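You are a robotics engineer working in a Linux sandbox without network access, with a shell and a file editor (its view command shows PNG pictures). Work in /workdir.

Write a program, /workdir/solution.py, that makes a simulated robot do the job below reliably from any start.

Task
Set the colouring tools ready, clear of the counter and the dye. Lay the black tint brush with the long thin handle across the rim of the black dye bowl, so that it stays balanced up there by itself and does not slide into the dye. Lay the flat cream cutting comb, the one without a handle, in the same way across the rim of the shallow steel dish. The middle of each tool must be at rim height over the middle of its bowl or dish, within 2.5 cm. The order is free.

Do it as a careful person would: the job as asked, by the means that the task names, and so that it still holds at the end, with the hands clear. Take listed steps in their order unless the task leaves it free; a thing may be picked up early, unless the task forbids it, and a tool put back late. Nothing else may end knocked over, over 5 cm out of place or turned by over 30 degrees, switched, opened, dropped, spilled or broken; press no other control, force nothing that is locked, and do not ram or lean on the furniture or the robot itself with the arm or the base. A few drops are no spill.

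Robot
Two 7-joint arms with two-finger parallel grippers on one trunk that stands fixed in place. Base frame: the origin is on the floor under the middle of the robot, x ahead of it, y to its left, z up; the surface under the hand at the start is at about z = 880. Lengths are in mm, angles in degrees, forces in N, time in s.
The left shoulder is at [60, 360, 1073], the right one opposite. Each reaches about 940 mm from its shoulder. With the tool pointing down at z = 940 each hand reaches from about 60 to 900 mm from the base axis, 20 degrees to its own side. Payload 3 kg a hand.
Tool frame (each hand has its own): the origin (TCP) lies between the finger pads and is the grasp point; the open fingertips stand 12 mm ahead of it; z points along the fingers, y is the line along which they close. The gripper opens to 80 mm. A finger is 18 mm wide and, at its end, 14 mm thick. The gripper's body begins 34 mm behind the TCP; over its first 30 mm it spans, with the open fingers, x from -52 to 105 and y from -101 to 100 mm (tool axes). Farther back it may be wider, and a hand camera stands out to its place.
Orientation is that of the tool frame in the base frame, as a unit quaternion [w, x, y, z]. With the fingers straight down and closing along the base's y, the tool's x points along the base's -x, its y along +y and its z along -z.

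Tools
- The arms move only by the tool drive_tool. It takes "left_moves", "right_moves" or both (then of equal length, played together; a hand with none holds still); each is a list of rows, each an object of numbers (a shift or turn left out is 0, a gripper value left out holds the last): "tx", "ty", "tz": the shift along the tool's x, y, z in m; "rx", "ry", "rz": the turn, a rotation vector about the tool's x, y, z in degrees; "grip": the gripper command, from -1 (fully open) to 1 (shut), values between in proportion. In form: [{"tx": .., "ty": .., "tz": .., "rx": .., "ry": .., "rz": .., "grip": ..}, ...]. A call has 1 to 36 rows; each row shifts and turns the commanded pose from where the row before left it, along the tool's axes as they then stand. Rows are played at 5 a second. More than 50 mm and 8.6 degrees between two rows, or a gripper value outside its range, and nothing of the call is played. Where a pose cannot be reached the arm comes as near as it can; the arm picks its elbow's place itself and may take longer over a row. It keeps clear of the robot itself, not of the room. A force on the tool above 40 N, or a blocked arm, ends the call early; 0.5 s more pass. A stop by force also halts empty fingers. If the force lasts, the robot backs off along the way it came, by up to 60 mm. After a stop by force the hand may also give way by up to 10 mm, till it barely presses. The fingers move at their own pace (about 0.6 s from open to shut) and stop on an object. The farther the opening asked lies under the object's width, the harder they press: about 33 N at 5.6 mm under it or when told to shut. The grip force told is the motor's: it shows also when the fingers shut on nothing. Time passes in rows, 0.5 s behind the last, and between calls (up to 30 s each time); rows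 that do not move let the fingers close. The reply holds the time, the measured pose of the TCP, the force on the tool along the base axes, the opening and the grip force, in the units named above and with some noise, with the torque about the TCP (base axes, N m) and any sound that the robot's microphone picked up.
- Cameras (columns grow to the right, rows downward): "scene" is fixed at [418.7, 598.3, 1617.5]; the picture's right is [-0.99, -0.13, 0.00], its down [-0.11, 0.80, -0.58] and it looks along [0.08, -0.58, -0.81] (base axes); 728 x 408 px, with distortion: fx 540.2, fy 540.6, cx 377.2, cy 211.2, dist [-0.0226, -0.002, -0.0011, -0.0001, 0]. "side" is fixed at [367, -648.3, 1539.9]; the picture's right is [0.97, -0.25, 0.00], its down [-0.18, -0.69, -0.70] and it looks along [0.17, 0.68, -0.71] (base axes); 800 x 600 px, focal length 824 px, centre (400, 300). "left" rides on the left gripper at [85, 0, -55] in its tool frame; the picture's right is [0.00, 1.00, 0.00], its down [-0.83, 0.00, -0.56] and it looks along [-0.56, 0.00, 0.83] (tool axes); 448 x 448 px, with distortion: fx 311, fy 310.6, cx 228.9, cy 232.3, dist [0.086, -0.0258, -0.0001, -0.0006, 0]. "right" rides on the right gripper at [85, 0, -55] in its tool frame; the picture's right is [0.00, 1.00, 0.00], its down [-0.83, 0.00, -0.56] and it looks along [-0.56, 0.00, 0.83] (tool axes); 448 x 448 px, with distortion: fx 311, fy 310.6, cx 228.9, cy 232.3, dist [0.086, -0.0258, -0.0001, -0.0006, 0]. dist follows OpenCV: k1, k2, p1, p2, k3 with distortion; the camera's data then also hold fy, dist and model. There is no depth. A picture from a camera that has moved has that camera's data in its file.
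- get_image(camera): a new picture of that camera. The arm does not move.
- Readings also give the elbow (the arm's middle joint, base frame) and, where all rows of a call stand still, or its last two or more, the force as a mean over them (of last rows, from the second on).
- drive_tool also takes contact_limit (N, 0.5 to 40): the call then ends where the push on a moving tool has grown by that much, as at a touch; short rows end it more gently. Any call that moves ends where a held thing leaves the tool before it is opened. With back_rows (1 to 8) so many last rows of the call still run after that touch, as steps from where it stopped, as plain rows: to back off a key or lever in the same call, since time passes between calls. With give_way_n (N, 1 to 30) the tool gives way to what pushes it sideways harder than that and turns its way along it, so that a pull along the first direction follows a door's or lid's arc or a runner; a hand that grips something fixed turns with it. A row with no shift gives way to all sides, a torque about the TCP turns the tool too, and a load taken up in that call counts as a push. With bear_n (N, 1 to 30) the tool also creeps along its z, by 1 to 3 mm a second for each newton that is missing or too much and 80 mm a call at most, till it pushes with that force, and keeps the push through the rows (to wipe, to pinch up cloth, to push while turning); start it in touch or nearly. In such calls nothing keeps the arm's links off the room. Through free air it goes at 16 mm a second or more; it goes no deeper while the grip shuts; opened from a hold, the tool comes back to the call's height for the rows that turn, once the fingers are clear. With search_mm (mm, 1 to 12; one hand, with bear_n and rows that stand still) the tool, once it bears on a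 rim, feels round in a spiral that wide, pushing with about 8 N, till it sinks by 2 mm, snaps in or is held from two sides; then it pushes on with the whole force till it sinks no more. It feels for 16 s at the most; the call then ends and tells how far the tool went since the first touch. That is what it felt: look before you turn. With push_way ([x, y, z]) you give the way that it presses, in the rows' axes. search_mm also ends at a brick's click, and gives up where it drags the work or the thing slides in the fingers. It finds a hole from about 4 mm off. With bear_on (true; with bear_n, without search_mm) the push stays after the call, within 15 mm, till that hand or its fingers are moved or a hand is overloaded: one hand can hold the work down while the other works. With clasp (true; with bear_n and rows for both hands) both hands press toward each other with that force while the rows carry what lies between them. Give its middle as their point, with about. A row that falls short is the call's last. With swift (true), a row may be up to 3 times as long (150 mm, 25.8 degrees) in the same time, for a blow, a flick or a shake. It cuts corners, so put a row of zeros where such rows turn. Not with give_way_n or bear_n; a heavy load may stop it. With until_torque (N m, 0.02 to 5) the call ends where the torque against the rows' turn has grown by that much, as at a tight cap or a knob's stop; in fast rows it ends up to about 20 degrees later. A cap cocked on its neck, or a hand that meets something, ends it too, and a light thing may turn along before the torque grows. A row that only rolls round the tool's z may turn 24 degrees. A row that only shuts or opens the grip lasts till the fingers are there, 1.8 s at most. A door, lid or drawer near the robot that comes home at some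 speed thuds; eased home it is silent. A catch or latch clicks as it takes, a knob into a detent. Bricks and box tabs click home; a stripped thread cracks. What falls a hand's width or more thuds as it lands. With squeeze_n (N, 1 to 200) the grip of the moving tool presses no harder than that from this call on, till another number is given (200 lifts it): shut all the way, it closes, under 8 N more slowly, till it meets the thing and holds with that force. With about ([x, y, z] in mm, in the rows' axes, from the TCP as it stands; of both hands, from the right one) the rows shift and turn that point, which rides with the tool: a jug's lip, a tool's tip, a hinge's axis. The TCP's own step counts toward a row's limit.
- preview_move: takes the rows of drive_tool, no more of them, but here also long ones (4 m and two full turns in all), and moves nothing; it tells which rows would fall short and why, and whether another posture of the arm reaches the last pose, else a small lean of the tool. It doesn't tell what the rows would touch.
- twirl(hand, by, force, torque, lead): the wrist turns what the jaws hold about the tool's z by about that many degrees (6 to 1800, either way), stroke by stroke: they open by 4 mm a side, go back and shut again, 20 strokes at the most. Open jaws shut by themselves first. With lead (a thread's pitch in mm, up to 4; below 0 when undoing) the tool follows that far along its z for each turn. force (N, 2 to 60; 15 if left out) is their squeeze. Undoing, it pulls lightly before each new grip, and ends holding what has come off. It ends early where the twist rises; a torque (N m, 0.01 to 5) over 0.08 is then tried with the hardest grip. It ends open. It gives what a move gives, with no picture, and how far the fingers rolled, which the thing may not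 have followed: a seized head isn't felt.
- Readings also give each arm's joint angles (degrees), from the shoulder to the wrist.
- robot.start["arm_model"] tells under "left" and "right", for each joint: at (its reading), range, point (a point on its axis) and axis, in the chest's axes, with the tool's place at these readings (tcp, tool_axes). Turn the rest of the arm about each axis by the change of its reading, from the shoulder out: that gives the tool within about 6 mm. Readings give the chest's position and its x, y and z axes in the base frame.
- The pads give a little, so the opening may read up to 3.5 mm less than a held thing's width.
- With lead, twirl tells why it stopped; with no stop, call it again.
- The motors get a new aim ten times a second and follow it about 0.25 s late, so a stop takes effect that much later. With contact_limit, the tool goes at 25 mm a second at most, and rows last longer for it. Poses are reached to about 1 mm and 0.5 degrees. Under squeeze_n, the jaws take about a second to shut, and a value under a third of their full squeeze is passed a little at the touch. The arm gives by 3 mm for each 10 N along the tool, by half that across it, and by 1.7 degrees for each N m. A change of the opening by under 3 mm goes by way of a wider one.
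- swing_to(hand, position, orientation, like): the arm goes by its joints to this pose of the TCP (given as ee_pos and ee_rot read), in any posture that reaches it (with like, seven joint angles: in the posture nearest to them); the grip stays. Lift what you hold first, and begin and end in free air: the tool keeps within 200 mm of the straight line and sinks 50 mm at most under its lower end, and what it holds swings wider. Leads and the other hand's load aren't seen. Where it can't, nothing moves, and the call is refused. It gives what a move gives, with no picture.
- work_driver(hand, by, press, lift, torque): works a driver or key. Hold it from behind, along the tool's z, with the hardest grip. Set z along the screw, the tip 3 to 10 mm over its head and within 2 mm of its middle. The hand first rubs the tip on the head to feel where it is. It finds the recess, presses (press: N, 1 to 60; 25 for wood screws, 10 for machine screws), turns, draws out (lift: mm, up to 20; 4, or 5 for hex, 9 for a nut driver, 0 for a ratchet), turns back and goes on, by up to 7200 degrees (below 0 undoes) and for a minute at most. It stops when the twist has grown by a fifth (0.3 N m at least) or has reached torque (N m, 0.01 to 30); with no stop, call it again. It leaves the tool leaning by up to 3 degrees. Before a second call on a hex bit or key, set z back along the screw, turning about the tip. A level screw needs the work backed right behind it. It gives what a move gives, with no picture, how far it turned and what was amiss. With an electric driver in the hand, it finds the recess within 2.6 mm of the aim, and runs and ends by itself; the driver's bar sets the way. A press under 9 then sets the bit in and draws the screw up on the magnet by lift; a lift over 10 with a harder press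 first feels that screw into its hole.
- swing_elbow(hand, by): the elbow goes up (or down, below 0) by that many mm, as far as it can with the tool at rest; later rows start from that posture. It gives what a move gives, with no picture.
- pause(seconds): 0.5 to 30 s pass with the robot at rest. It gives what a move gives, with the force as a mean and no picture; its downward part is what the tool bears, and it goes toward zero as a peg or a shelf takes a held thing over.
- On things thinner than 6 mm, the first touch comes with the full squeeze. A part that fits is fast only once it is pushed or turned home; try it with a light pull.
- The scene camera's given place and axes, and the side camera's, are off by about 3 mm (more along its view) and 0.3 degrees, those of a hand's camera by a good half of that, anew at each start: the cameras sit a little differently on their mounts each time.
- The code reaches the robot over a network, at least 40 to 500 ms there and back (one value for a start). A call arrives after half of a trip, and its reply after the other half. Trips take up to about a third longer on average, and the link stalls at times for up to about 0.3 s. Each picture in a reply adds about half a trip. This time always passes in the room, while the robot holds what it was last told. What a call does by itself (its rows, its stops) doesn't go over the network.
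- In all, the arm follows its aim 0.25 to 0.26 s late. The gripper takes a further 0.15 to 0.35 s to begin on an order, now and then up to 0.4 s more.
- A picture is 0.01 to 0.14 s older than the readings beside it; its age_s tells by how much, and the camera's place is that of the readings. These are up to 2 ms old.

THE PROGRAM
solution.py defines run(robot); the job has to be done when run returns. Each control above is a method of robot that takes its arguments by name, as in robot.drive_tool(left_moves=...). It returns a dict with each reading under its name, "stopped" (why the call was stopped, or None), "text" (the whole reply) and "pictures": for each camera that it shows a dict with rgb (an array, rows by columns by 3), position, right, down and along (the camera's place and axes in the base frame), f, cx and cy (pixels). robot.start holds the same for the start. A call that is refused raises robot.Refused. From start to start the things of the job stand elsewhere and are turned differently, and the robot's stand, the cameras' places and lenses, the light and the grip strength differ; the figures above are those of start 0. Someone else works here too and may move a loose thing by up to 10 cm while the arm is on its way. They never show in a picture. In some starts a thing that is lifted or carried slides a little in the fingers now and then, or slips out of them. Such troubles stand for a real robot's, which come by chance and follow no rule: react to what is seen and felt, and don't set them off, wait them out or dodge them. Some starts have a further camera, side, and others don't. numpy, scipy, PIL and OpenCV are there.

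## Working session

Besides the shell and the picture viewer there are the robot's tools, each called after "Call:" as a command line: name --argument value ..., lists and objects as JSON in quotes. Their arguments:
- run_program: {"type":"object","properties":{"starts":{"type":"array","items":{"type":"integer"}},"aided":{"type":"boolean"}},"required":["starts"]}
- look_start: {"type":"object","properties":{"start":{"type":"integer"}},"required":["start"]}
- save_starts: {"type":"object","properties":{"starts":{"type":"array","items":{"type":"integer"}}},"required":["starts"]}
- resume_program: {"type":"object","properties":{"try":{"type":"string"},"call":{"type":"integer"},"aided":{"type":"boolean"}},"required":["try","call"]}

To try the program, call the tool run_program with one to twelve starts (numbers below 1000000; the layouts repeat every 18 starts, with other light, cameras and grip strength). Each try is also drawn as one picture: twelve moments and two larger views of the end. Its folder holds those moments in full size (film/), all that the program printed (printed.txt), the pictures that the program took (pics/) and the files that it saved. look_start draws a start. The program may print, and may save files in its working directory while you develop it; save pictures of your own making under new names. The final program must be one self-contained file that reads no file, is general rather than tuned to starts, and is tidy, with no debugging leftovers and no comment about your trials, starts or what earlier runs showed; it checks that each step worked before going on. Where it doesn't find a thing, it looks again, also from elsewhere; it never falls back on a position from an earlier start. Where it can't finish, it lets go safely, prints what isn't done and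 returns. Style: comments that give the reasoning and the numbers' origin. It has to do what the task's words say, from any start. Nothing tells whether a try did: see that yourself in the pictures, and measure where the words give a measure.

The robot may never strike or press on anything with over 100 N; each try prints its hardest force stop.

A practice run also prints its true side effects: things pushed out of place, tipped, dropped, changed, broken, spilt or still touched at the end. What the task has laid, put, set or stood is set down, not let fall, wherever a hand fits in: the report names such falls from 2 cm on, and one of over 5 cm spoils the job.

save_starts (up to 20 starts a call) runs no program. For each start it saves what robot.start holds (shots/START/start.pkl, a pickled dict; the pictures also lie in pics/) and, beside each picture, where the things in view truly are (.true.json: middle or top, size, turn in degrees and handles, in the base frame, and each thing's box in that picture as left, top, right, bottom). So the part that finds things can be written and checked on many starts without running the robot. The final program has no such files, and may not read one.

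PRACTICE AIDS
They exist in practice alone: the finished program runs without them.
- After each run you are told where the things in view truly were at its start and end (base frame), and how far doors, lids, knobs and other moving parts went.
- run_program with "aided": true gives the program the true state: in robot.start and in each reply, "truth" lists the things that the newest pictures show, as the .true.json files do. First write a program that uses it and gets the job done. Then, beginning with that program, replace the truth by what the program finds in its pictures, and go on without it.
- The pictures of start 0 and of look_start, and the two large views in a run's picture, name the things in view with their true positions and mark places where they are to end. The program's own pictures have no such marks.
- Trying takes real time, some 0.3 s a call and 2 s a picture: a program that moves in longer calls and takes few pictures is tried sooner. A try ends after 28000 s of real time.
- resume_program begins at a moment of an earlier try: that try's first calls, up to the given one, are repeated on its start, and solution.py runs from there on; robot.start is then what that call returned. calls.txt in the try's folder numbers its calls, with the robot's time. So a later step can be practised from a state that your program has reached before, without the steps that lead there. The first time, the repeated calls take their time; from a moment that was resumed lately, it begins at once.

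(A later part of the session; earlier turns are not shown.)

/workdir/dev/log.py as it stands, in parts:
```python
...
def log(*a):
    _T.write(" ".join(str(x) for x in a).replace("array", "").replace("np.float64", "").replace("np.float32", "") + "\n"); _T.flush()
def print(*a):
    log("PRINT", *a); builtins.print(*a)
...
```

```bash
cd /workdir; cut -c1-190 runs/010_start61/log.txt | head -170
```

```text
   #1 t1.5 left n4 [582.6, 233.8, 1211.2] F [0.9, 0.6, -0.5] w 80.2 0.1  
   #2 t3.8 left n7 [481.4, 401.7, 1207.5] F [-0.4, -1.3, -0.5] w 80.2 0.0  
   #3 t6.2 right n8 [568.2, -291.6, 1209.2] F [0.8, 0.4, 0.3] w 80.0 0.0  
   #4 t8.8 right n5 [482.4, -399.3, 1211.6] F [-0.6, 0.2, -0.9] w 80.0 0.0  
FOUND #34 7s 6 []
     dye bowl [ 728. -131.  936.] h 0 p 0 score 0.90  [ 730. -130.  908.  -90.    0.]
     steel dish [813.  46. 911.] h 0 p 0 score 0.80  [816.  47. 895.  92.   0.]
     cutting comb [632. 259. 880.] h 102 p 0 score 0.76  [634. 260. 882. -78.   0.]
     tint brush [ 599. -179.  880.] h 270 p 0 score 0.81  [ 600. -180.  884.  -90.    0.]
PLAN 0.5s ('left', (75, 180), 'tilt', -10, -10, ([632., 259., 880., -78.]), 22, ([813.,  46., 911.,  20.]))
VIEW 0.1s [ 763. -254. 1210.   81.  -12.]
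   #35 t59.4 right n19 [761.1, -254.6, 1210.6] F [0.3, -1.1, 1.1] w 80.0 0.0  
FITS steel dish True here 0.79 [ 4. -2.] [('0.18', ([93., 74.]))]
   #37 t61.6 left n2 [480.5, 399.5, 1209.0] F [0.9, -0.1, -0.2] w 52.9 0.0  
   #38 t66.8 left n22 [616.7, 334.8, 956.7] F [-0.5, -0.2, 0.5] w 52.9 0.1  
   #39 t70.1 left n12 [618.4, 333.9, 911.1] F [-0.7, 0.6, -1.0] w 52.9 0.1  
   #40 t77.3 left n36 [616.8, 335.3, 893.7] F [0.1, -0.5, 0.0] w 52.9 0.3 stopped in row 32 (left hand): TOUCH 
   #41 t78.4 left n1 [616.8, 335.3, 893.7] F [-0.2, 0.1, 0.2] w 52.9 0.0  
   #42 t79.4 left n1 [617.0, 335.6, 894.6] F [0.4, 0.4, 0.2] w 52.9 0.0  
FITS comb True 3.5
   #44 t81.8 left n2 [617.0, 335.6, 894.5] F [-0.1, -0.2, -0.3] w 27.4 42.0  
   #45 t83.9 left n6 [615.9, 334.3, 942.5] F [0.3, -0.6, 0.0] w 27.4 41.8  
   TRUTH #45 cutting comb [632. 258. 930. -78.   0.]
   #46 t87.8 left n26 [613.5, 176.1, 941.8] F [0.0, -1.2, -0.5] w 0.0 28.1 stopped in row 16 (left hand): the held thing left the tool 
   TRUTH #46 cutting comb [645. 184. 882. -42.   0.]
   #47 t89.8 left n6 [612.4, 178.7, 1007.9] F [0.5, 0.7, 0.4] w 0.0 28.9  
PRINT The cutting comb is not laid yet: the left arm was stopped: stopped in row 16 (left hand): the held thing left the tool; the commanded pose is now the measured one.
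   #48 t93.7 left n15 [477.9, 401.7, 1212.1] F [-0.1, -0.1, 0.9] w 0.0 28.5  
   #49 t94.8 left n1 [478.2, 401.5, 1212.1] F [-0.4, -0.7, 0.1] w 0.0 28.3  
   #50 t96.8 left n2 [478.2, 401.4, 1212.1] F [-0.1, 0.3, -0.4] w 80.0 0.0  
   #51 t101.5 right n19 [476.3, -402.4, 1208.3] F [-0.5, 1.4, -0.3] w 80.0 0.0  
   #52 t102.5 right n1 [480.0, -399.8, 1209.0] F [0.3, 0.3, -0.1] w 80.0 0.0  
   #53 t103.6 right n1 [480.1, -399.8, 1209.0] F [0.0, -0.4, -0.1] w 80.0 0.1  
FOUND #82 10s 6 []
     dye bowl [ 728. -131.  936.] h 0 p 0 score 0.88  [ 730. -130.  908.  -90.    0.]
     steel dish [813.  46. 911.] h 0 p 0 score 0.81  [816.  47. 895.  92.   0.]
     cutting comb [642. 184. 880.] h 138 p 0 score 0.76  [645. 184. 882. -42.   0.]
     tint brush [ 599. -179.  880.] h 270 p 0 score 0.82  [ 600. -180.  884.  -90.    0.]
FOUND #138 39s 18 ['cutting comb']
     dye bowl [ 728. -131.  936.] h 0 p 0 score 0.86  [ 730. -130.  908.  -90.    0.]
     steel dish [813.  46. 911.] h 0 p 0 score 0.81  [816.  47. 895.  92.   0.]
     cutting comb [642. 184. 880.] h 138 p 0 score 0.75  [645. 184. 882. -42.   0.]
     tint brush [ 599. -179.  880.] h 270 p 0 score 0.79  [ 600. -180.  884.  -90.    0.]
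PLAN 1.1s ('left', (60, 180), 'tilt', -10, -10, ([642., 184., 880., -42.]), 16, ([813.,  46., 911.,  15.]))
VIEW 0.1s [ 763. -314. 1210.   82.  -16.]
   #139 t253.7 right n18 [762.8, -317.0, 1209.0] F [-0.4, -0.6, 1.1] w 80.0 0.0  
FITS steel dish True here 0.78 [ 4. -2.] [('0.28', ([  3., -33.]))]
   #141 t256.0 left n2 [480.7, 399.8, 1210.8] F [-0.5, 0.0, 0.5] w 52.9 0.0  
   #142 t259.4 left n13 [596.8, 227.3, 961.8] F [0.1, 0.9, 0.5] w 52.9 0.1  
   #143 t260.5 left n1 [594.2, 224.9, 958.9] F [1.0, -0.8, 0.3] w 52.9 0.0  
   #144 t263.5 left n11 [594.2, 223.8, 915.9] F [0.4, -0.5, 0.1] w 52.9 0.1  
   #145 t271.8 left n36 [594.9, 224.0, 893.7] F [0.3, 0.3, 0.4] w 52.9 0.0 stopped in row 36 (left hand): TOUCH 
   #146 t272.8 left n1 [595.0, 224.0, 893.7] F [-0.4, -0.3, 0.3] w 52.9 0.1  
   #147 t273.9 left n1 [595.0, 224.0, 894.8] F [0.3, -0.4, 0.1] w 52.9 0.2  
   #148 t274.9 left n1 [595.0, 224.1, 894.7] F [-0.2, 0.1, 0.7] w 52.9 0.1  
   #149 t275.9 left n1 [594.8, 224.3, 893.8] F [0.4, 0.6, -0.2] w 52.9 0.1  
FITS comb True 0.5
   #151 t278.2 left n2 [594.8, 224.2, 893.8] F [0.0, -0.7, -0.6] w 27.5 42.5  
   TRUTH #151 cutting comb [642. 181. 882. -42.   0.]
   #152 t280.4 left n7 [597.2, 226.0, 943.1] F [-0.3, -0.2, 0.8] w 0.0 32.7  
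   TRUTH #152 cutting comb [641. 191. 883. -43.   1.]
   #153 t281.5 left n16 [597.2, 226.0, 943.2] F [-0.9, 0.5, 0.2] w 0.0 32.6 stopped in row 1 (left hand): the held thing left the tool 
   #154 t283.5 left n6 [596.8, 227.0, 1008.1] F [-0.5, -0.3, -0.5] w 0.0 32.8  
PRINT The cutting comb is not laid yet: the left arm was stopped: stopped in row 1 (left hand): the held thing left the tool; the commanded pose is now the measured one.
   #155 t287.0 left n13 [479.5, 400.8, 1211.1] F [0.2, 0.2, -0.4] w 0.0 32.3  
   #156 t288.0 left n1 [479.6, 400.9, 1210.8] F [0.1, -0.5, -0.1] w 0.0 32.8  
   #157 t289.9 left n2 [479.6, 400.9, 1210.8] F [0.6, 0.2, 0.2] w 80.1 0.0  
   #158 t294.3 right n18 [479.3, -402.0, 1206.6] F [-0.4, -0.8, -0.5] w 80.0 0.1  
   #159 t295.4 right n1 [480.1, -399.8, 1210.0] F [-0.1, -0.5, -0.3] w 80.0 0.0  
   #160 t296.4 right n1 [480.3, -399.9, 1210.1] F [-0.5, -0.4, -0.1] w 80.0 0.1  
FOUND #186 14s 6 []
     dye bowl [ 728. -131.  936.] h 0 p 0 score 0.89  [ 730. -130.  908.  -90.    0.]
     steel dish [813.  46. 911.] h 0 p 0 score 0.81  [816.  47. 895.  92.   0.]
     cutting comb [638. 191. 880.] h 136 p 0 score 0.76  [641. 191. 883. -43.   1.]
     tint brush [ 599. -179.  880.] h 270 p 0 score 0.83  [ 600. -180.  884.  -90.    0.]
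FOUND #243 33s 18 ['cutting comb']
     dye bowl [ 728. -131.  936.] h 0 p 0 score 0.87  [ 730. -130.  908.  -90.    0.]
     steel dish [813.  46. 911.] h 0 p 0 score 0.79  [816.  47. 895.  92.   0.]
     cutting comb [638. 191. 880.] h 136 p 0 score 0.75  [641. 191. 883. -43.   1.]
     tint brush [ 599. -180.  880.] h 269 p 0 score 0.79  [ 600. -180.  884.  -90.    0.]
PLAN 0.7s ('left', (45, 180), 'tilt', -10, -10, ([638., 191., 880., -44.]), 18, ([813.,  46., 911.,  20.]))
VIEW 0.1s [ 763. -434. 1210.   84.  -22.]
   #244 t448.7 right n18 [761.0, -434.6, 1210.2] F [-1.1, 0.4, 0.4] w 80.0 0.1  
FITS steel dish True here 0.73 [ 4. -3.] [('0.22', ([-10., -48.]))]
   #246 t450.9 left n2 [480.5, 400.5, 1206.6] F [0.5, -0.5, -0.1] w 53.0 0.0  
   #247 t454.3 left n13 [609.6, 222.2, 957.9] F [0.3, 0.0, 0.9] w 53.0 0.0  
   #248 t455.4 left n1 [603.0, 224.2, 958.0] F [-0.7, 0.6, -0.6] w 53.0 0.0  
   #249 t458.5 left n11 [599.6, 224.4, 915.3] F [0.3, -0.6, 1.3] w 53.0 0.0  
   #250 t466.8 left n36 [600.4, 225.2, 893.7] F [-0.2, 0.3, 0.2] w 53.0 0.2 stopped in row 36 (left hand): TOUCH 
   #251 t467.8 left n1 [600.3, 225.1, 894.7] F [-0.3, 0.0, -0.1] w 53.0 0.0  
   #252 t468.9 left n1 [600.3, 223.8, 893.7] F [0.0, 0.2, 1.0] w 53.0 0.1  
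   #253 t470.0 left n1 [601.0, 224.9, 893.8] F [1.1, 0.1, -0.7] w 53.0 0.1  
   #254 t471.1 left n1 [601.4, 224.2, 895.0] F [-0.5, -1.2, 0.0] w 53.0 0.0  
FITS comb True 0.0
   #256 t473.5 left n2 [601.3, 224.1, 894.8] F [0.2, 0.5, -0.1] w 27.7 42.0  
   #257 t475.5 left n6 [605.2, 221.8, 942.2] F [-0.8, 0.9, -0.2] w 27.7 41.8  
   TRUTH #257 cutting comb [644. 187. 930. -42.   0.]
   #258 t481.6 left n26 [767.8, 29.0, 944.5] F [0.7, 0.3, -1.0] w 27.7 42.1  
   TRUTH #258 cutting comb [816.  48. 932.  21.   0.]
   #259 t488.7 left n36 [768.4, 27.8, 925.4] F [0.6, 0.1, 1.0] w 27.7 42.0 stopped in row 31 (left hand): TOUCH 
   TRUTH #259 cutting comb [817.  46. 913.  21.   0.]
   #260 t489.7 left n1 [768.3, 27.9, 926.3] F [0.4, 0.2, -0.1] w 27.7 42.4  
STILL True
   #262 t491.9 left n2 [768.0, 27.6, 926.5] F [0.4, 0.1, 0.4] w 42.7 0.1  
   #263 t494.0 left n6 [770.2, 27.0, 993.3] F [-0.5, 1.0, 0.4] w 42.7 0.1  
   #264 t500.7 left n28 [480.8, 400.8, 1210.2] F [-0.5, -0.9, -0.2] w 42.7 0.1  
   #265 t501.7 left n1 [481.0, 400.7, 1210.1] F [-0.2, 0.3, 0.3] w 42.7 0.1  
   #266 t503.4 left n2 [480.9, 400.7, 1210.1] F [0.2, 0.0, 0.2] w 79.8 0.0  
   #267 t507.8 right n18 [477.7, -400.9, 1209.0] F [0.2, 0.0, -0.4] w 80.0 0.0  
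   #268 t508.9 right n1 [478.0, -400.9, 1209.0] F [0.0, -1.1, 0.2] w 80.0 0.0  
FOUND #297 9s 6 []
     dye bowl [ 728. -131.  936.] h 0 p 0 score 0.90  [ 730. -130.  908.  -90.    0.]
     steel dish [813.  46. 911.] h 0 p 0 score 0.52  [816.  47. 895.  92.   0.]
     tint brush [ 599. -179.  880.] h 269 p 0 score 0.82  [ 600. -180.  884.  -90.    0.]
FOUND #356 44s 18 ['cutting comb']
     dye bowl [ 728. -131.  936.] h 0 p 0 score 0.88  [ 730. -130.  908.  -90.    0.]
     steel dish [813.  46. 911.] h 0 p 0 score 0.54  [816.  47. 895.  92.   0.]
     cutting comb [812.  43. 908.] h 21 p -2 score 0.47 PROPPED [817.  46. 913.  21.   0.]
     tint brush [ 599. -180.  880.] h 270 p 0 score 0.79  [ 600. -180.  884.  -90.    0.]
PLAN 1.1s ('right', (-75, 0), 'tilt', -10, -8, ([812.,  43., 908.,  21.]), 40, ([ 756., -296.,  880.,   30.]))
   #357 t659.9 right n2 [479.3, -400.7, 1212.2] F [0.1, -0.3, 0.5] w 53.4 0.1  
   #358 t666.4 right n28 [738.8, 14.6, 985.5] F [0.6, -0.3, 0.0] w 53.4 0.0  
   #359 t669.4 right n11 [740.7, 14.1, 942.9] F [0.4, -0.3, -0.6] w 53.4 0.1  
   #360 t677.5 right n36 [739.1, 15.1, 920.3] F [0.3, -0.8, 0.2] w 53.4 0.0  
   #361 t678.5 right n1 [739.3, 13.9, 919.3] F [-0.2, 0.0, -0.4] w 53.4 0.1  
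   #362 t679.6 right n1 [739.4, 13.9, 918.4] F [-1.1, 0.6, 0.4] w 53.4 0.1  
   #363 t681.4 right n2 [740.0, 13.9, 918.5] F [-0.3, 0.4, -0.3] w 28.2 42.8  
   #364 t682.9 right n3 [739.9, 13.8, 940.8] F [0.4, 0.2, 0.0] w 28.2 42.3  
   TRUTH #364 cutting comb [817.  45. 935.  22.   0.]
   #365 t691.1 right n36 [601.7, -347.7, 938.3] F [-0.4, 0.9, 0.1] w 28.1 42.0  
   TRUTH #365 cutting comb [ 665. -293.  930.   41.    1.]
   #366 t693.5 right n8 [688.4, -335.2, 937.1] F [-0.6, 0.1, 0.2] w 28.1 41.5  
   TRUTH #366 cutting comb [ 761. -293.  929.   30.    1.]
   #367 t696.0 right n8 [688.3, -336.9, 909.1] F [0.4, -0.1, 0.4] w 28.1 42.1  
   TRUTH #367 cutting comb [ 761. -295.  901.   30.    1.]
   #368 t702.0 right n36 [687.9, -336.0, 893.6] F [-0.1, -0.2, 0.0] w 28.1 41.5 stopped in row 26 (right hand): TOUCH 
   TRUTH #368 cutting comb [ 760. -294.  885.   30.    1.]
   #369 t703.1 right n1 [687.0, -336.3, 894.6] F [0.7, -0.6, -0.6] w 28.1 42.5  
   #370 t704.1 right n1 [686.8, -336.1, 893.8] F [-0.3, 0.8, 0.3] w 28.1 41.7  
   #371 t705.2 right n1 [686.9, -336.0, 894.6] F [-0.6, -0.4, -1.5] w 28.1 42.0  
   #372 t706.2 right n1 [686.9, -336.0, 894.6] F [0.6, 0.2, -0.1] w 28.1 41.8  
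   #373 t707.9 right n2 [686.9, -336.0, 894.6] F [-0.1, -0.3, -0.3] w 43.0 0.1  
   TRUTH #373 cutting comb [ 759. -294.  882.   30.    0.]
   #374 t710.0 right n6 [688.3, -334.4, 958.7] F [0.5, 0.2, 1.0] w 43.0 0.0  
   #375 t711.0 left n1 [479.0, 399.8, 1209.4] F [-0.2, 0.3, -0.2] w 79.8 0.1  
   #376 t712.1 left n1 [479.0, 399.8, 1209.4] F [-0.1, 0.5, 0.5] w 79.8 0.1  
   #377 t715.5 right n13 [478.3, -398.5, 1208.7] F [0.3, -0.1, -0.2] w 43.0 0.0  
   #378 t716.6 right n1 [478.5, -398.1, 1208.5] F [-0.2, 0.5, -0.1] w 43.0 0.2  
   #379 t718.4 right n2 [478.5, -398.1, 1208.5] F [0.6, -0.4, -1.3] w 80.2 0.1  
FOUND #407 14s 6 []
     dye bowl [ 728. -131.  936.] h 0 p 0 score 0.89  [ 730. -130.  908.  -90.    0.]
     steel dish [813.  46. 911.] h 0 p 0 score 0.81  [816.  47. 895.  92.   0.]
     cutting comb [ 757. -294.  880.] h 30 p 0 score 0.60  [ 759. -294.  882.   30.    0.]
     tint brush [ 599. -179.  880.] h 270 p 0 score 0.82  [ 600. -180.  884.  -90.    0.]
PLAN 1.4s ('right', (-60, 0), 'tilt', -10, -10, ([ 757., -294.,  880.,   30.]), 41, ([813.,  46., 911.,  25.]))
VIEW 0.1s [ 563.  286. 1210.  -44.  -15.]
   #408 t773.9 left n9 [562.8, 287.1, 1209.2] F [-0.4, -1.1, -0.7] w 79.8 0.1  
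FITS steel dish True here 0.75 [-2.  3.] [('0.27', ([-2., 38.]))]
   #410 t776.1 right n2 [478.9, -401.6, 1207.9] F [0.1, -0.3, -0.5] w 53.0 0.1  
   #411 t779.7 right n14 [702.7, -328.9, 957.4] F [0.0, 0.1, 0.6] w 53.0 0.1  
   #412 t780.8 right n1 [702.5, -324.5, 958.5] F [-1.0, -0.5, 0.3] w 53.0 0.1  
   #413 t784.0 right n12 [703.1, -324.4, 910.7] F [0.1, 0.5, -0.1] w 53.0 0.1  
   #414 t791.4 right n36 [702.7, -323.6, 893.7] F [-0.4, -1.0, 0.4] w 53.0 0.1 stopped in row 32 (right hand): TOUCH 
   #415 t792.5 right n1 [702.8, -323.9, 894.7] F [0.1, -0.4, 0.9] w 53.0 0.0  
   #416 t793.5 right n1 [702.8, -323.7, 893.8] F [0.2, -0.2, -0.5] w 53.0 0.1  
   #417 t794.5 right n1 [702.7, -324.9, 893.7] F [0.1, 0.3, 0.2] w 53.0 0.0  
   #418 t795.6 right n1 [702.7, -324.8, 894.7] F [-0.3, -0.2, 0.2] w 53.0 0.1  
FITS comb True 0.0
   #420 t797.8 right n2 [702.6, -324.4, 894.5] F [-0.5, -0.2, -0.4] w 27.8 42.0  
   #421 t799.8 right n6 [703.8, -325.2, 942.4] F [0.1, -0.9, -0.5] w 27.8 42.0  
```

View /workdir/runs/010_start61/film.png

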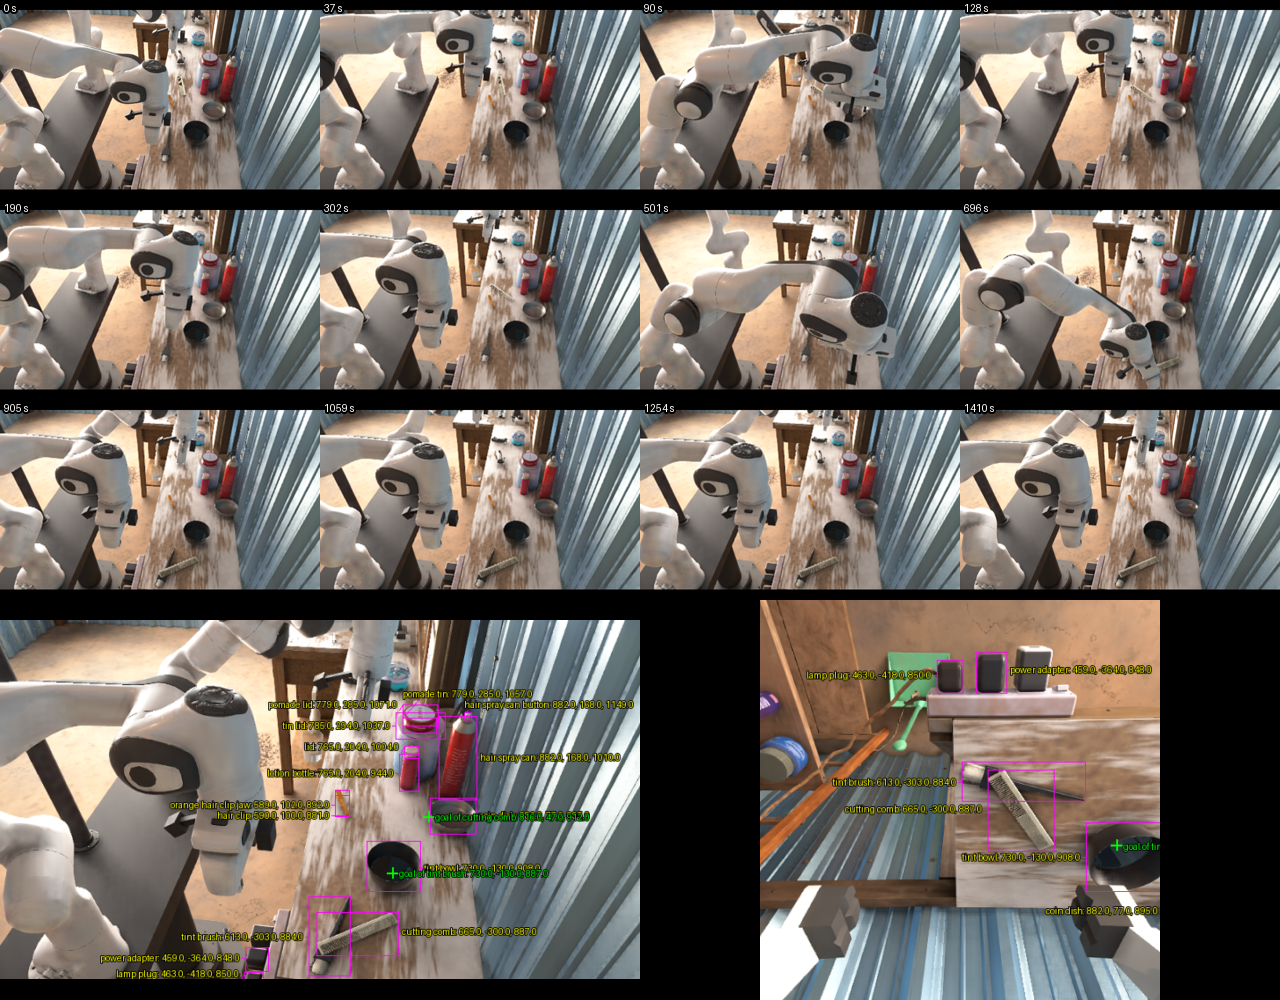

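```bash
cd /workdir && cut -c1-190 runs/010_start61/log.txt | sed -n 171,250p | grep -v ' n1 '; python3 - <<'E'
import pickle
st,L=pickle.load(open('runs/010_start61/log.pkl','rb'))
for n,name,k,r in L:
    if 470<n<530 and name=='drive_tool' and 'left_moves' in k: print(n,len(k['left_moves']),r['left_ee_pos'],r['left_ee_rot'],r['left_joint angles'],r['left_ft_force'],r['stopped'])
E
```

```text
   TRUTH #421 cutting comb [ 760. -294.  930.   29.    0.]
   #422 t807.9 right n36 [594.1, -95.3, 944.2] F [0.7, 0.0, 0.1] w 27.7 42.0  
   TRUTH #422 cutting comb [640. -52. 918.  43.  11.]
   #423 t811.9 right n16 [757.3, 17.8, 944.6] F [0.1, 0.1, -1.0] w 27.7 42.3  
   TRUTH #423 cutting comb [812.  45. 911.  26.  17.]
   TRUTH #423 coin dish [889.  77. 905.  61.  15.]
   #424 t814.2 right n36 [758.0, 19.3, 942.5] F [0.9, 0.6, -1.0] w 27.7 41.9 stopped in row 7 (right hand): TOUCH 
STILL False
PRINT The steel dish is no longer under the cutting comb, which is put aside.
   #429 t826.5 right n36 [608.2, -346.8, 942.6] F [0.0, 0.8, -0.3] w 27.7 41.7  
   TRUTH #429 tint brush [ 613. -303.  884. -104.    0.]
   TRUTH #429 cutting comb [ 644. -297.  911.   54.   16.]
   TRUTH #429 coin dish [882.  77. 895.  59.   0.]
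   #430 t828.6 right n11 [620.4, -331.6, 943.4] F [0.6, 0.0, -0.2] w 0.0 32.8 stopped in row 7 (right hand): the held thing left the tool 
   TRUTH #430 cutting comb [ 665. -300.  887.   34.    4.]
   #431 t830.6 right n6 [618.1, -333.0, 1008.7] F [1.0, 0.6, -0.4] w 0.0 32.7  
PRINT The cutting comb is not laid yet: the right arm was stopped: stopped in row 7 (right hand): the held thing left the tool; the commanded pose is now the measured one.
   #432 t833.3 left n9 [479.9, 400.9, 1209.6] F [0.0, 0.4, -1.4] w 79.8 0.0  
   #434 t837.2 right n10 [482.5, -402.8, 1210.0] F [-0.2, -1.1, -0.9] w 0.0 32.6  
   #437 t841.2 right n2 [479.3, -398.7, 1209.3] F [-0.3, 0.6, -0.5] w 80.0 0.0  
FOUND #466 11s 6 []
     dye bowl [ 728. -132.  936.] h 0 p 0 score 0.89  [ 730. -130.  908.  -90.    0.]
     steel dish [879.  75. 911.] h 0 p 0 score 0.83  [882.  77. 895.  59.   0.]
     cutting comb [ 665. -301.  880.] h 35 p 0 score 0.73  [ 665. -300.  887.   34.    4.]
     tint brush [ 615. -304.  880.] h 257 p 0 score 0.54  [ 613. -303.  884. -104.    0.]
PRINT The survey failed: the left arm fell short.
   #483 t912.5 left n22 [477.2, 400.7, 1207.6] F [0.8, -0.5, -1.1] w 79.8 0.0  
FOUND #518 9s 6 []
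     dye bowl [ 727. -131.  936.] h 0 p 0 score 0.90  [ 730. -130.  908.  -90.    0.]
     steel dish [879.  75. 911.] h 0 p 0 score 0.81  [882.  77. 895.  59.   0.]
     cutting comb [ 665. -301.  880.] h 35 p 0 score 0.73  [ 665. -300.  887.   34.    4.]
     tint brush [ 615. -304.  880.] h 257 p 0 score 0.55  [ 613. -303.  884. -104.    0.]
PRINT The survey failed: the left arm fell short.
   #532 t985.7 left n22 [480.4, 400.0, 1209.1] F [-0.2, -0.7, -0.2] w 79.8 0.0  
FOUND #563 11s 6 []
     dye bowl [ 728. -131.  936.] h 0 p 0 score 0.89  [ 730. -130.  908.  -90.    0.]
     steel dish [879.  75. 911.] h 0 p 0 score 0.81  [882.  77. 895.  59.   0.]
     cutting comb [ 665. -301.  880.] h 35 p 0 score 0.73  [ 665. -300.  887.   34.    4.]
     tint brush [ 615. -304.  880.] h 257 p 0 score 0.55  [ 613. -303.  884. -104.    0.]
PRINT The survey failed: the left arm fell short.
   #578 t1055.9 left n22 [480.8, 399.8, 1208.8] F [0.1, 0.4, -1.0] w 79.8 0.1  
FOUND #608 12s 6 []
     dye bowl [ 728. -131.  936.] h 0 p 0 score 0.89  [ 730. -130.  908.  -90.    0.]
     steel dish [879.  75. 911.] h 0 p 0 score 0.82  [882.  77. 895.  59.   0.]
     cutting comb [ 665. -301.  880.] h 35 p 0 score 0.71  [ 665. -300.  887.   34.    4.]
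     tint brush [ 614. -303.  880.] h 256 p 0 score 0.55  [ 613. -303.  884. -104.    0.]
PRINT The survey failed: the left arm fell short.
   #623 t1126.8 left n22 [478.3, 400.9, 1211.0] F [-0.2, 0.5, 0.0] w 79.8 0.2  
FOUND #655 12s 6 []
     dye bowl [ 728. -131.  936.] h 0 p 0 score 0.90  [ 730. -130.  908.  -90.    0.]
     steel dish [879.  75. 911.] h 0 p 0 score 0.80  [882.  77. 895.  59.   0.]
     cutting comb [ 664. -301.  880.] h 35 p 0 score 0.73  [ 665. -300.  887.   34.    4.]
     tint brush [ 615. -304.  880.] h 257 p 0 score 0.55  [ 613. -303.  884. -104.    0.]
PRINT The survey failed: the left arm fell short.
   #668 t1197.9 left n22 [477.8, 401.7, 1206.6] F [0.5, 0.2, 0.1] w 79.8 0.0  
FOUND #701 12s 6 []
     dye bowl [ 728. -131.  936.] h 0 p 0 score 0.89  [ 730. -130.  908.  -90.    0.]
472 3 [627.9, 240.9, 1209.7] [-0.042, 0.0, 0.999, 0.0] [124.7, -33.4, -90.2, 86.9, -30.8, 96.5, 33.0] [-0.1, 0.3, -0.5] None
474 3 [627.8, 172.2, 1208.3] [-0.042, -0.001, 0.999, 0.0] [136.9, -33.8, -95.6, 82.5, -30.7, 96.9, 38.4] [0.8, -0.8, 0.5] None
475 1 [630.7, 169.1, 1210.5] [-0.046, 0.004, 0.999, -0.002] [138.8, -34.5, -96.6, 80.6, -30.9, 98.1, 37.9] [-0.3, -1.6, 0.1] None
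477 3 [631.1, 98.7, 1213.2] [-0.045, 0.003, 0.999, -0.001] [153.8, -37.4, -102.4, 72.1, -33.0, 100.6, 43.4] [0.6, 1.0, -0.2] None
478 1 [630.0, 99.9, 1209.7] [-0.042, -0.001, 0.999, 0.0] [152.4, -37.0, -101.9, 73.8, -32.9, 99.4, 43.9] [-0.1, -0.8, -0.8] None
480 3 [632.1, 43.7, 1208.4] [-0.042, -0.003, 0.999, -0.001] [163.8, -48.7, -95.0, 63.3, -46.4, 106.8, 51.5] [0.0, 0.4, 0.5] None
481 1 [631.9, 43.5, 1209.3] [-0.043, -0.003, 0.999, -0.001] [163.9, -48.6, -95.0, 63.1, -46.4, 106.9, 51.5] [-0.2, -0.5, 0.3] None
482 1 [631.9, 42.4, 1209.3] [-0.042, -0.003, 0.999, -0.002] [163.9, -50.9, -91.9, 62.8, -49.5, 108.3, 52.6] [0.3, 0.4, -0.2] None
483 22 [477.2, 400.7, 1207.6] [0.0, -0.001, 1.0, -0.005] [88.9, -70.8, -50.6, 119.0, -51.2, 111.1, 42.6] [0.8, -0.5, -1.1] None
484 1 [480.3, 400.3, 1210.6] [-0.002, -0.002, 1.0, 0.0] [89.4, -69.8, -50.9, 117.9, -51.2, 111.3, 42.4] [0.1, -0.1, -0.2] None
485 1 [480.4, 400.4, 1210.6] [-0.002, -0.002, 1.0, 0.0] [89.4, -69.8, -50.8, 118.0, -51.2, 111.3, 42.4] [-0.2, -0.4, 0.3] None
488 3 [549.6, 379.0, 1211.2] [-0.043, 0.001, 0.999, 0.002] [102.2, -62.1, -60.7, 103.0, -51.2, 112.3, 39.5] [-0.1, 0.5, 0.3] None
490 3 [550.1, 309.3, 1211.4] [-0.041, 0.0, 0.999, 0.003] [108.2, -58.9, -62.1, 103.1, -48.6, 109.4, 45.7] [-0.5, 0.6, 0.6] None
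492 3 [551.5, 239.7, 1209.6] [-0.042, -0.001, 0.999, 0.004] [116.2, -55.5, -65.1, 101.2, -46.6, 106.8, 51.1] [1.1, 0.2, -0.2] None
494 3 [553.3, 172.1, 1209.0] [-0.043, -0.001, 0.999, 0.003] [125.3, -51.7, -69.4, 97.3, -44.7, 104.4, 55.2] [0.0, -0.1, -0.5] None
495 1 [547.5, 169.5, 1210.3] [-0.042, 0.0, 0.999, 0.002] [124.8, -51.7, -68.7, 98.2, -44.3, 104.2, 55.7] [-0.6, 0.7, 0.2] None
497 3 [545.7, 98.1, 1211.4] [-0.042, -0.001, 0.999, -0.001] [136.1, -48.8, -74.0, 92.6, -43.0, 102.6, 59.7] [0.9, 0.7, -0.3] None
498 1 [549.8, 100.3, 1209.6] [-0.045, 0.003, 0.999, 0.001] [136.6, -48.8, -74.8, 91.8, -43.1, 103.0, 58.6] [-1.0, 0.1, 0.4] None
500 3 [549.4, 30.1, 1209.9] [-0.045, 0.003, 0.999, 0.002] [150.4, -46.7, -82.4, 83.4, -42.6, 102.8, 61.4] [0.7, -0.8, -0.5] None
502 13 [483.9, 400.9, 1210.4] [-0.003, 0.001, 1.0, -0.002] [90.9, -71.0, -51.0, 117.3, -52.2, 112.4, 42.6] [0.9, -0.3, -0.4] None
503 1 [479.3, 400.4, 1209.1] [0.002, 0.001, 1.0, 0.0] [90.1, -71.4, -50.4, 118.5, -52.3, 112.1, 42.9] [0.2, 0.1, -0.2] None
519 6 [626.7, 378.3, 1210.5] [-0.044, 0.002, 0.999, 0.001] [115.7, -59.6, -69.8, 86.6, -56.1, 113.3, 34.0] [0.1, -0.1, 0.4] None
520 1 [630.4, 380.9, 1209.5] [-0.043, 0.002, 0.999, 0.002] [116.0, -59.6, -70.3, 86.1, -56.4, 113.1, 33.5] [0.4, 0.8, -0.3] None
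522 3 [630.1, 311.8, 1208.3] [-0.043, -0.001, 0.999, 0.003] [122.2, -58.1, -71.6, 86.2, -54.6, 111.6, 39.9] [-0.1, 0.6, 0.0] None
524 3 [630.6, 241.7, 1208.0] [-0.043, 0.0, 0.999, 0.002] [130.3, -56.3, -74.2, 83.8, -53.2, 110.2, 45.0] [1.0, 0.1, -0.2] None
526 3 [628.5, 173.6, 1206.5] [-0.043, 0.0, 0.999, 0.002] [139.4, -55.0, -77.5, 80.2, -52.5, 109.2, 49.5] [-0.2, 1.0, -0.5] None
527 1 [631.4, 169.3, 1211.0] [-0.043, 0.0, 0.999, 0.001] [140.9, -54.5, -78.2, 78.3, -52.4, 109.7, 49.1] [-0.4, 0.6, 0.3] None
529 3 [632.3, 101.0, 1209.1] [-0.043, 0.0, 0.999, 0.002] [152.3, -53.0, -83.9, 71.3, -51.7, 109.1, 51.8] [1.1, -0.5, -0.7] None
```

```bash
cd /workdir && for s in 70 67 45 50 51 57; do echo == $s; grep -E 'TRUTH|PRINT|PLAN|FITS|STILL|left the tool|cutting comb \[' runs/010_start$s/log.txt | cut -c1-170 | awk '!seen[$0]++' | head -42; done
```

```text
== 70
     cutting comb [675. 186. 880.] h 102 p 0 score 0.69  [677. 188. 882. -78.   0.]
PLAN 0.6s ('left', (75, 0), 'tilt', 10, 10, ([675., 186., 880., 102.]), 41, ([ 810.,   -5.,  911., -185.]))
FITS steel dish True here 0.72 [6. 3.] [('0.21', ([ 52., 105.]))]
   TRUTH #35 cutting comb [625. 183. 882. -72.   0.]
PRINT The cutting comb is not laid yet: a finger came down on something.
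     cutting comb [624. 181. 880.] h 108 p 0 score 0.69  [625. 183. 882. -72.   0.]
PLAN 2.1s ('left', (-75, 180), 'tilt', 10, 10, ([624., 181., 880., -72.]), 23, ([ 811.,   -4.,  911., -185.]))
FITS steel dish True here 0.76 [6. 2.] [('0.20', ([102.,  68.]))]
FITS comb True 0.0
   TRUTH #81 cutting comb [624. 182. 928. -72.   1.]
   TRUTH #82 cutting comb [812.  -5. 929. 175.   1.]
   TRUTH #83 cutting comb [812.  -5. 913. 175.   0.]
STILL True
     cutting comb [810.  -5. 911.] h 174 p 0 score 0.63  [812.  -5. 913. 175.   0.]
PLAN 0.3s ('right', (60, 180), 'tilt', 0, 0, ([ 652., -282.,  880.,   91.]), 9, ([ 779., -231.,  936.,   90.]))
FITS dye bowl True here 0.89 [0. 2.] [('0.20', ([ 72., -93.]))]
FITS tint brush True here 0.49 [0. 6.] [('0.33', ([  6., -28.]))]
   #132 t244.4 right n10 [652.3, -342.8, 965.0] F [-0.6, 0.1, 0.3] w 0.0 29.4 stopped in row 10 (right hand): the held thing left the tool 
   TRUTH #132 tint brush [ 654. -286.  884.  -89.    0.]
PRINT The tint brush is not laid yet: the right arm was stopped: stopped in row 10 (right hand): the held thing left the tool; the commanded pose is now the measured one.
     cutting comb [810.  -5. 911.] h 174 p 0 score 0.64  [812.  -5. 913. 175.   0.]
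     cutting comb [809.  -6. 911.] h 175 p 0 score 0.61  [812.  -5. 913. 175.   0.]
PLAN 0.2s ('right', (60, 0), 'tilt', 0, 0, ([ 655., -288.,  880.,  -88.]), 9, ([ 778., -230.,  936.,  -85.]))
FITS dye bowl True here 0.90 [0. 2.] [('0.25', ([-15.,  54.]))]
FITS tint brush True here 0.59 [ 0. -3.] [('0.16', ([ 12., -99.]))]
   #229 t401.6 right n10 [658.0, -348.1, 964.9] F [0.0, 0.8, 0.3] w 0.0 32.4 stopped in row 10 (right hand): the held thing left the tool 
   TRUTH #229 tint brush [ 662. -296.  884.  -86.    0.]
     cutting comb [810.  -6. 911.] h 175 p 0 score 0.63  [812.  -5. 913. 175.   0.]
     cutting comb [810.  -6. 911.] h 175 p 0 score 0.60  [812.  -5. 913. 175.   0.]
PLAN 0.3s ('right', (70, 0), 'tilt', 0, 0, ([ 662., -298.,  880.,  -86.]), 9, ([ 778., -231.,  936.,  -85.]))
FITS dye bowl True here 0.91 [2. 2.] [('0.27', ([-15.,  54.]))]
FITS tint brush True here 0.58 [ 0. -2.] [('0.12', ([ 10., -76.]))]
   TRUTH #332 tint brush [ 663. -299.  957.  -86.    0.]
   TRUTH #333 tint brush [ 778. -229.  951.  -85.    4.]
   TRUTH #334 tint brush [ 778. -230.  940.  -85.    0.]
== 67
     cutting comb [594. 195. 880.] h 102 p 0 score 0.84  [593. 195. 882. -78.   0.]
PLAN 0.9s ('left', (75, 0), 'tilt', 0, 0, ([594., 195., 880., 102.]), 31, ([646., -19., 911., -75.]))
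FITS steel dish True here 0.62 [4. 0.] [('0.23', ([  60., -102.]))]
   TRUTH #34 cutting comb [599. 219. 882. -78.   0.]
   TRUTH #35 cutting comb [612. 272. 882. -78.   0.]
PRINT The cutting comb is not laid yet: a finger came down on something.
     cutting comb [614. 272. 880.] h 101 p 0 score 0.59  [612. 272. 882. -78.   0.]
PLAN 0.4s None
PLAN 0.3s None
PRINT The cutting comb is not laid yet: there is no clear grip on it.
     cutting comb [614. 272. 880.] h 101 p 0 score 0.57  [612. 272. 882. -78.   0.]
PLAN 0.5s None
     cutting comb [615. 271. 880.] h 100 p 0 score 0.60  [612. 272. 882. -78.   0.]
     cutting comb [615. 272. 880.] h 100 p 0 score 0.60  [612. 272. 882. -78.   0.]
     cutting comb [614. 272. 880.] h 101 p 0 score 0.60  [612. 272. 882. -78.   0.]
PLAN 0.4s ('right', (60, 180), 'tilt', 0, 0, ([ 554., -282.,  880.,   90.]), 9, ([ 680., -230.,  936.,   90.]))
FITS dye bowl True here 0.87 [-3.  2.] [('0.23', ([-34.,  36.]))]
FITS tint brush True here 0.52 [0. 8.] [('0.35', ([  6., -28.]))]
   TRUTH #239 tint brush [ 551. -281.  957.  -88.    0.]
   TRUTH #240 tint brush [ 679. -228.  954.  -89.    2.]
   TRUTH #241 tint brush [ 679. -230.  942.  -89.    2.]
STILL True
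     cutting comb [614. 272. 880.] h 101 p 0 score 0.58  [612. 272. 882. -78.   0.]
PRINT Not done: the cutting comb is not seen to lie across the middle of the steel dish.
== 45
     cutting comb [602. 331. 880.] h 102 p 0 score 0.60  [604. 329. 882. -78.   0.]
PLAN 1.3s ('left', (30, 0), 'tilt', 0, 0, ([602., 331., 880., 102.]), 28, ([725.,  83., 911., -50.]))
FITS steel dish True here 0.54 [ 0. -4.] [('0.22', ([ 46., -93.]))]
   TRUTH #36 cutting comb [650. 247. 882. -78.   0.]
FITS comb False 69.25
PRINT The cutting comb is not laid yet: it has been moved.
     cutting comb [647. 248. 880.] h 102 p 0 score 0.74  [650. 247. 882. -78.   0.]
PLAN 0.5s None
PRINT The cutting comb is not laid yet: there is no clear grip on it.
     cutting comb [647. 247. 880.] h 103 p 0 score 0.72  [650. 247. 882. -78.   0.]
PLAN 0.6s None
PLAN 0.4s None
     cutting comb [647. 247. 880.] h 102 p 0 score 0.73  [650. 247. 882. -78.   0.]
PLAN 0.7s None
PLAN 0.3s None
     cutting comb [647. 248. 880.] h 102 p 0 score 0.73  [650. 247. 882. -78.   0.]
PLAN 0.2s ('right', (60, 180), 'tilt', 0, 0, ([ 600., -179.,  880.,   90.]), 9, ([ 728., -130.,  936.,   90.]))
FITS dye bowl True here 0.88 [2. 4.] [('0.23', ([-15.,  48.]))]
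FITS tint brush True here 0.56 [3. 2.] [('0.31', ([  4., -33.]))]
   TRUTH #253 tint brush [ 600. -181.  957.  -90.    0.]
   TRUTH #254 tint brush [ 726. -132.  958.  -90.    0.]
   TRUTH #255 tint brush [ 727. -132.  940.  -90.    0.]
STILL True
PRINT Not done: the cutting comb is not seen to lie across the middle of the steel dish.
== 50
     cutting comb [619. 326. 880.] h 102 p 0 score 0.61  [620. 326. 882. -78.   0.]
PLAN 1.0s ('left', (-15, 180), 'tilt', 0, 0, ([619., 326., 880., -78.]), 22, ([ 774.,   84.,  911., -165.]))
FITS steel dish True here 0.63 [ 6. -8.] [('0.23', ([78., 86.]))]
   TRUTH #36 cutting comb [612. 301. 882. -78.   0.]
   TRUTH #37 cutting comb [603. 270. 882. -77.   0.]
PRINT The cutting comb is not laid yet: a finger came down on something.
     cutting comb [602. 271. 880.] h 103 p 0 score 0.67  [603. 270. 882. -77.   0.]
PLAN 1.5s ('left', (-30, 180), 'tilt', 0, 0, ([602., 271., 880., -77.]), 21, ([ 774.,   84.,  911., -170.]))
FITS steel dish True here 0.65 [ 6. -6.] [('0.25', ([ -4., -45.]))]
FITS comb True 0.0
   TRUTH #88 cutting comb [603. 269. 932. -77.   1.]
   TRUTH #89 cutting comb [ 772.   84.  931. -170.    1.]
   TRUTH #90 cutting comb [ 772.   83.  913. -170.    1.]
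STILL True
     cutting comb [769.  82. 911.] h 10 p 0 score 0.78  [ 772.   83.  913. -170.    1.]
PLAN 0.3s ('right', (60, 180), 'tilt', 0, 0, ([ 648., -181.,  880.,   89.]), 9, ([ 779., -133.,  936.,   90.]))
FITS dye bowl True here 0.88 [0. 3.] [('0.25', ([-4., 42.]))]
FITS tint brush True here 0.60 [4. 2.] [('0.31', ([  6., -33.]))]
   TRUTH #138 tint brush [ 650. -179.  957.  -91.    0.]
   TRUTH #139 tint brush [ 781. -131.  956.  -90.    0.]
   TRUTH #140 tint brush [ 779. -131.  940.  -90.    0.]
== 51
     cutting comb [624. 261. 880.] h 102 p 0 score 0.64  [624. 261. 882. -78.   0.]
PLAN 1.4s ('left', (45, 0), 'tilt', 10, 10, ([624., 261., 880., 102.]), 33, ([ 678.,   38.,  911., -165.]))
FITS steel dish True here 0.59 [0. 0.] [('0.35', ([ -2., -28.]))]
   TRUTH #39 cutting comb [596. 173. 882. -77.   0.]
FITS comb False 97.75
PRINT The cutting comb is not laid yet: it has been moved.
     cutting comb [597. 173. 880.] h 103 p 0 score 0.75  [596. 173. 882. -77.   0.]
PLAN 0.6s ('left', (-15, 180), 'tilt', 0, 0, ([597., 173., 880., -77.]), 12, ([678.,  38., 911., -75.]))
FITS steel dish True here 0.59 [2. 0.] [('0.31', ([ -2., -34.]))]
FITS comb True 0.0
   TRUTH #92 cutting comb [596. 172. 930. -77.   0.]
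   TRUTH #93 cutting comb [677.  35. 931. -74.   1.]
   TRUTH #94 cutting comb [678.  36. 913. -74.   1.]
STILL True
     cutting comb [676.  37. 911.] h 106 p 0 score 0.75  [678.  36. 913. -74.   1.]
PLAN 0.3s ('right', (60, 180), 'tilt', 0, 0, ([ 601., -229.,  880.,   90.]), 9, ([ 730., -181.,  936.,   90.]))
FITS dye bowl True here 0.89 [-3.  2.] [('0.27', ([-33.,  38.]))]
FITS tint brush True here 0.49 [2. 3.] [('0.32', ([  8., -33.]))]
   TRUTH #142 tint brush [ 600. -229.  957.  -90.    0.]
   TRUTH #143 tint brush [ 729. -182.  958.  -90.    0.]
   TRUTH #144 tint brush [ 729. -182.  940.  -90.    0.]
     cutting comb [677.  37. 911.] h 106 p 0 score 0.76  [678.  36. 913. -74.   1.]
== 57
     cutting comb [588. 282. 880.] h 102 p 0 score 0.75  [588. 283. 882. -78.   0.]
PLAN 0.7s ('left', (75, 0), 'tilt', 10, 10, ([588., 282., 880., 102.]), 41, ([ 762.,   35.,  911., -160.]))
FITS steel dish True here 0.71 [0. 0.] [('0.23', ([-94.,  64.]))]
   TRUTH #37 cutting comb [527. 303. 882. -71.   0.]
FITS comb False 95.75
PRINT The cutting comb is not laid yet: it has been moved.
     cutting comb [527. 303. 880.] h 109 p 0 score 0.68  [527. 303. 882. -71.   0.]
PLAN 2.3s ('left', (30, 180), 'tilt', 0, 0, ([527., 303., 880., -71.]), 26, ([762.,  35., 911.,  25.]))
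FITS steel dish True here 0.59 [0. 0.] [('0.21', ([  2., -36.]))]
FITS comb True 0.0
   TRUTH #90 cutting comb [525. 304. 929. -71.   0.]
   TRUTH #91 cutting comb [760.  37. 930.  25.   0.]
   TRUTH #92 cutting comb [759.  35. 913.  25.   0.]
STILL True
     cutting comb [760.  33. 911.] h 26 p 0 score 0.54  [759.  35. 913.  25.   0.]
PLAN 0.3s ('right', (60, 180), 'tilt', 0, 0, ([ 552., -181.,  880.,   90.]), 9, ([ 681., -132.,  936.,   90.]))
FITS dye bowl True here 0.85 [-2.  0.] [('0.27', ([ 9., 44.]))]
FITS tint brush True here 0.54 [0. 0.] [('0.36', ([  2., -33.]))]
   TRUTH #141 tint brush [ 552. -181.  959.  -90.    0.]
   TRUTH #142 tint brush [ 682. -133.  956.  -89.    0.]
   TRUTH #143 tint brush [ 681. -132.  940.  -90.    0.]
     cutting comb [760.  33. 911.] h 26 p 0 score 0.52  [759.  35. 913.  25.   0.]
```

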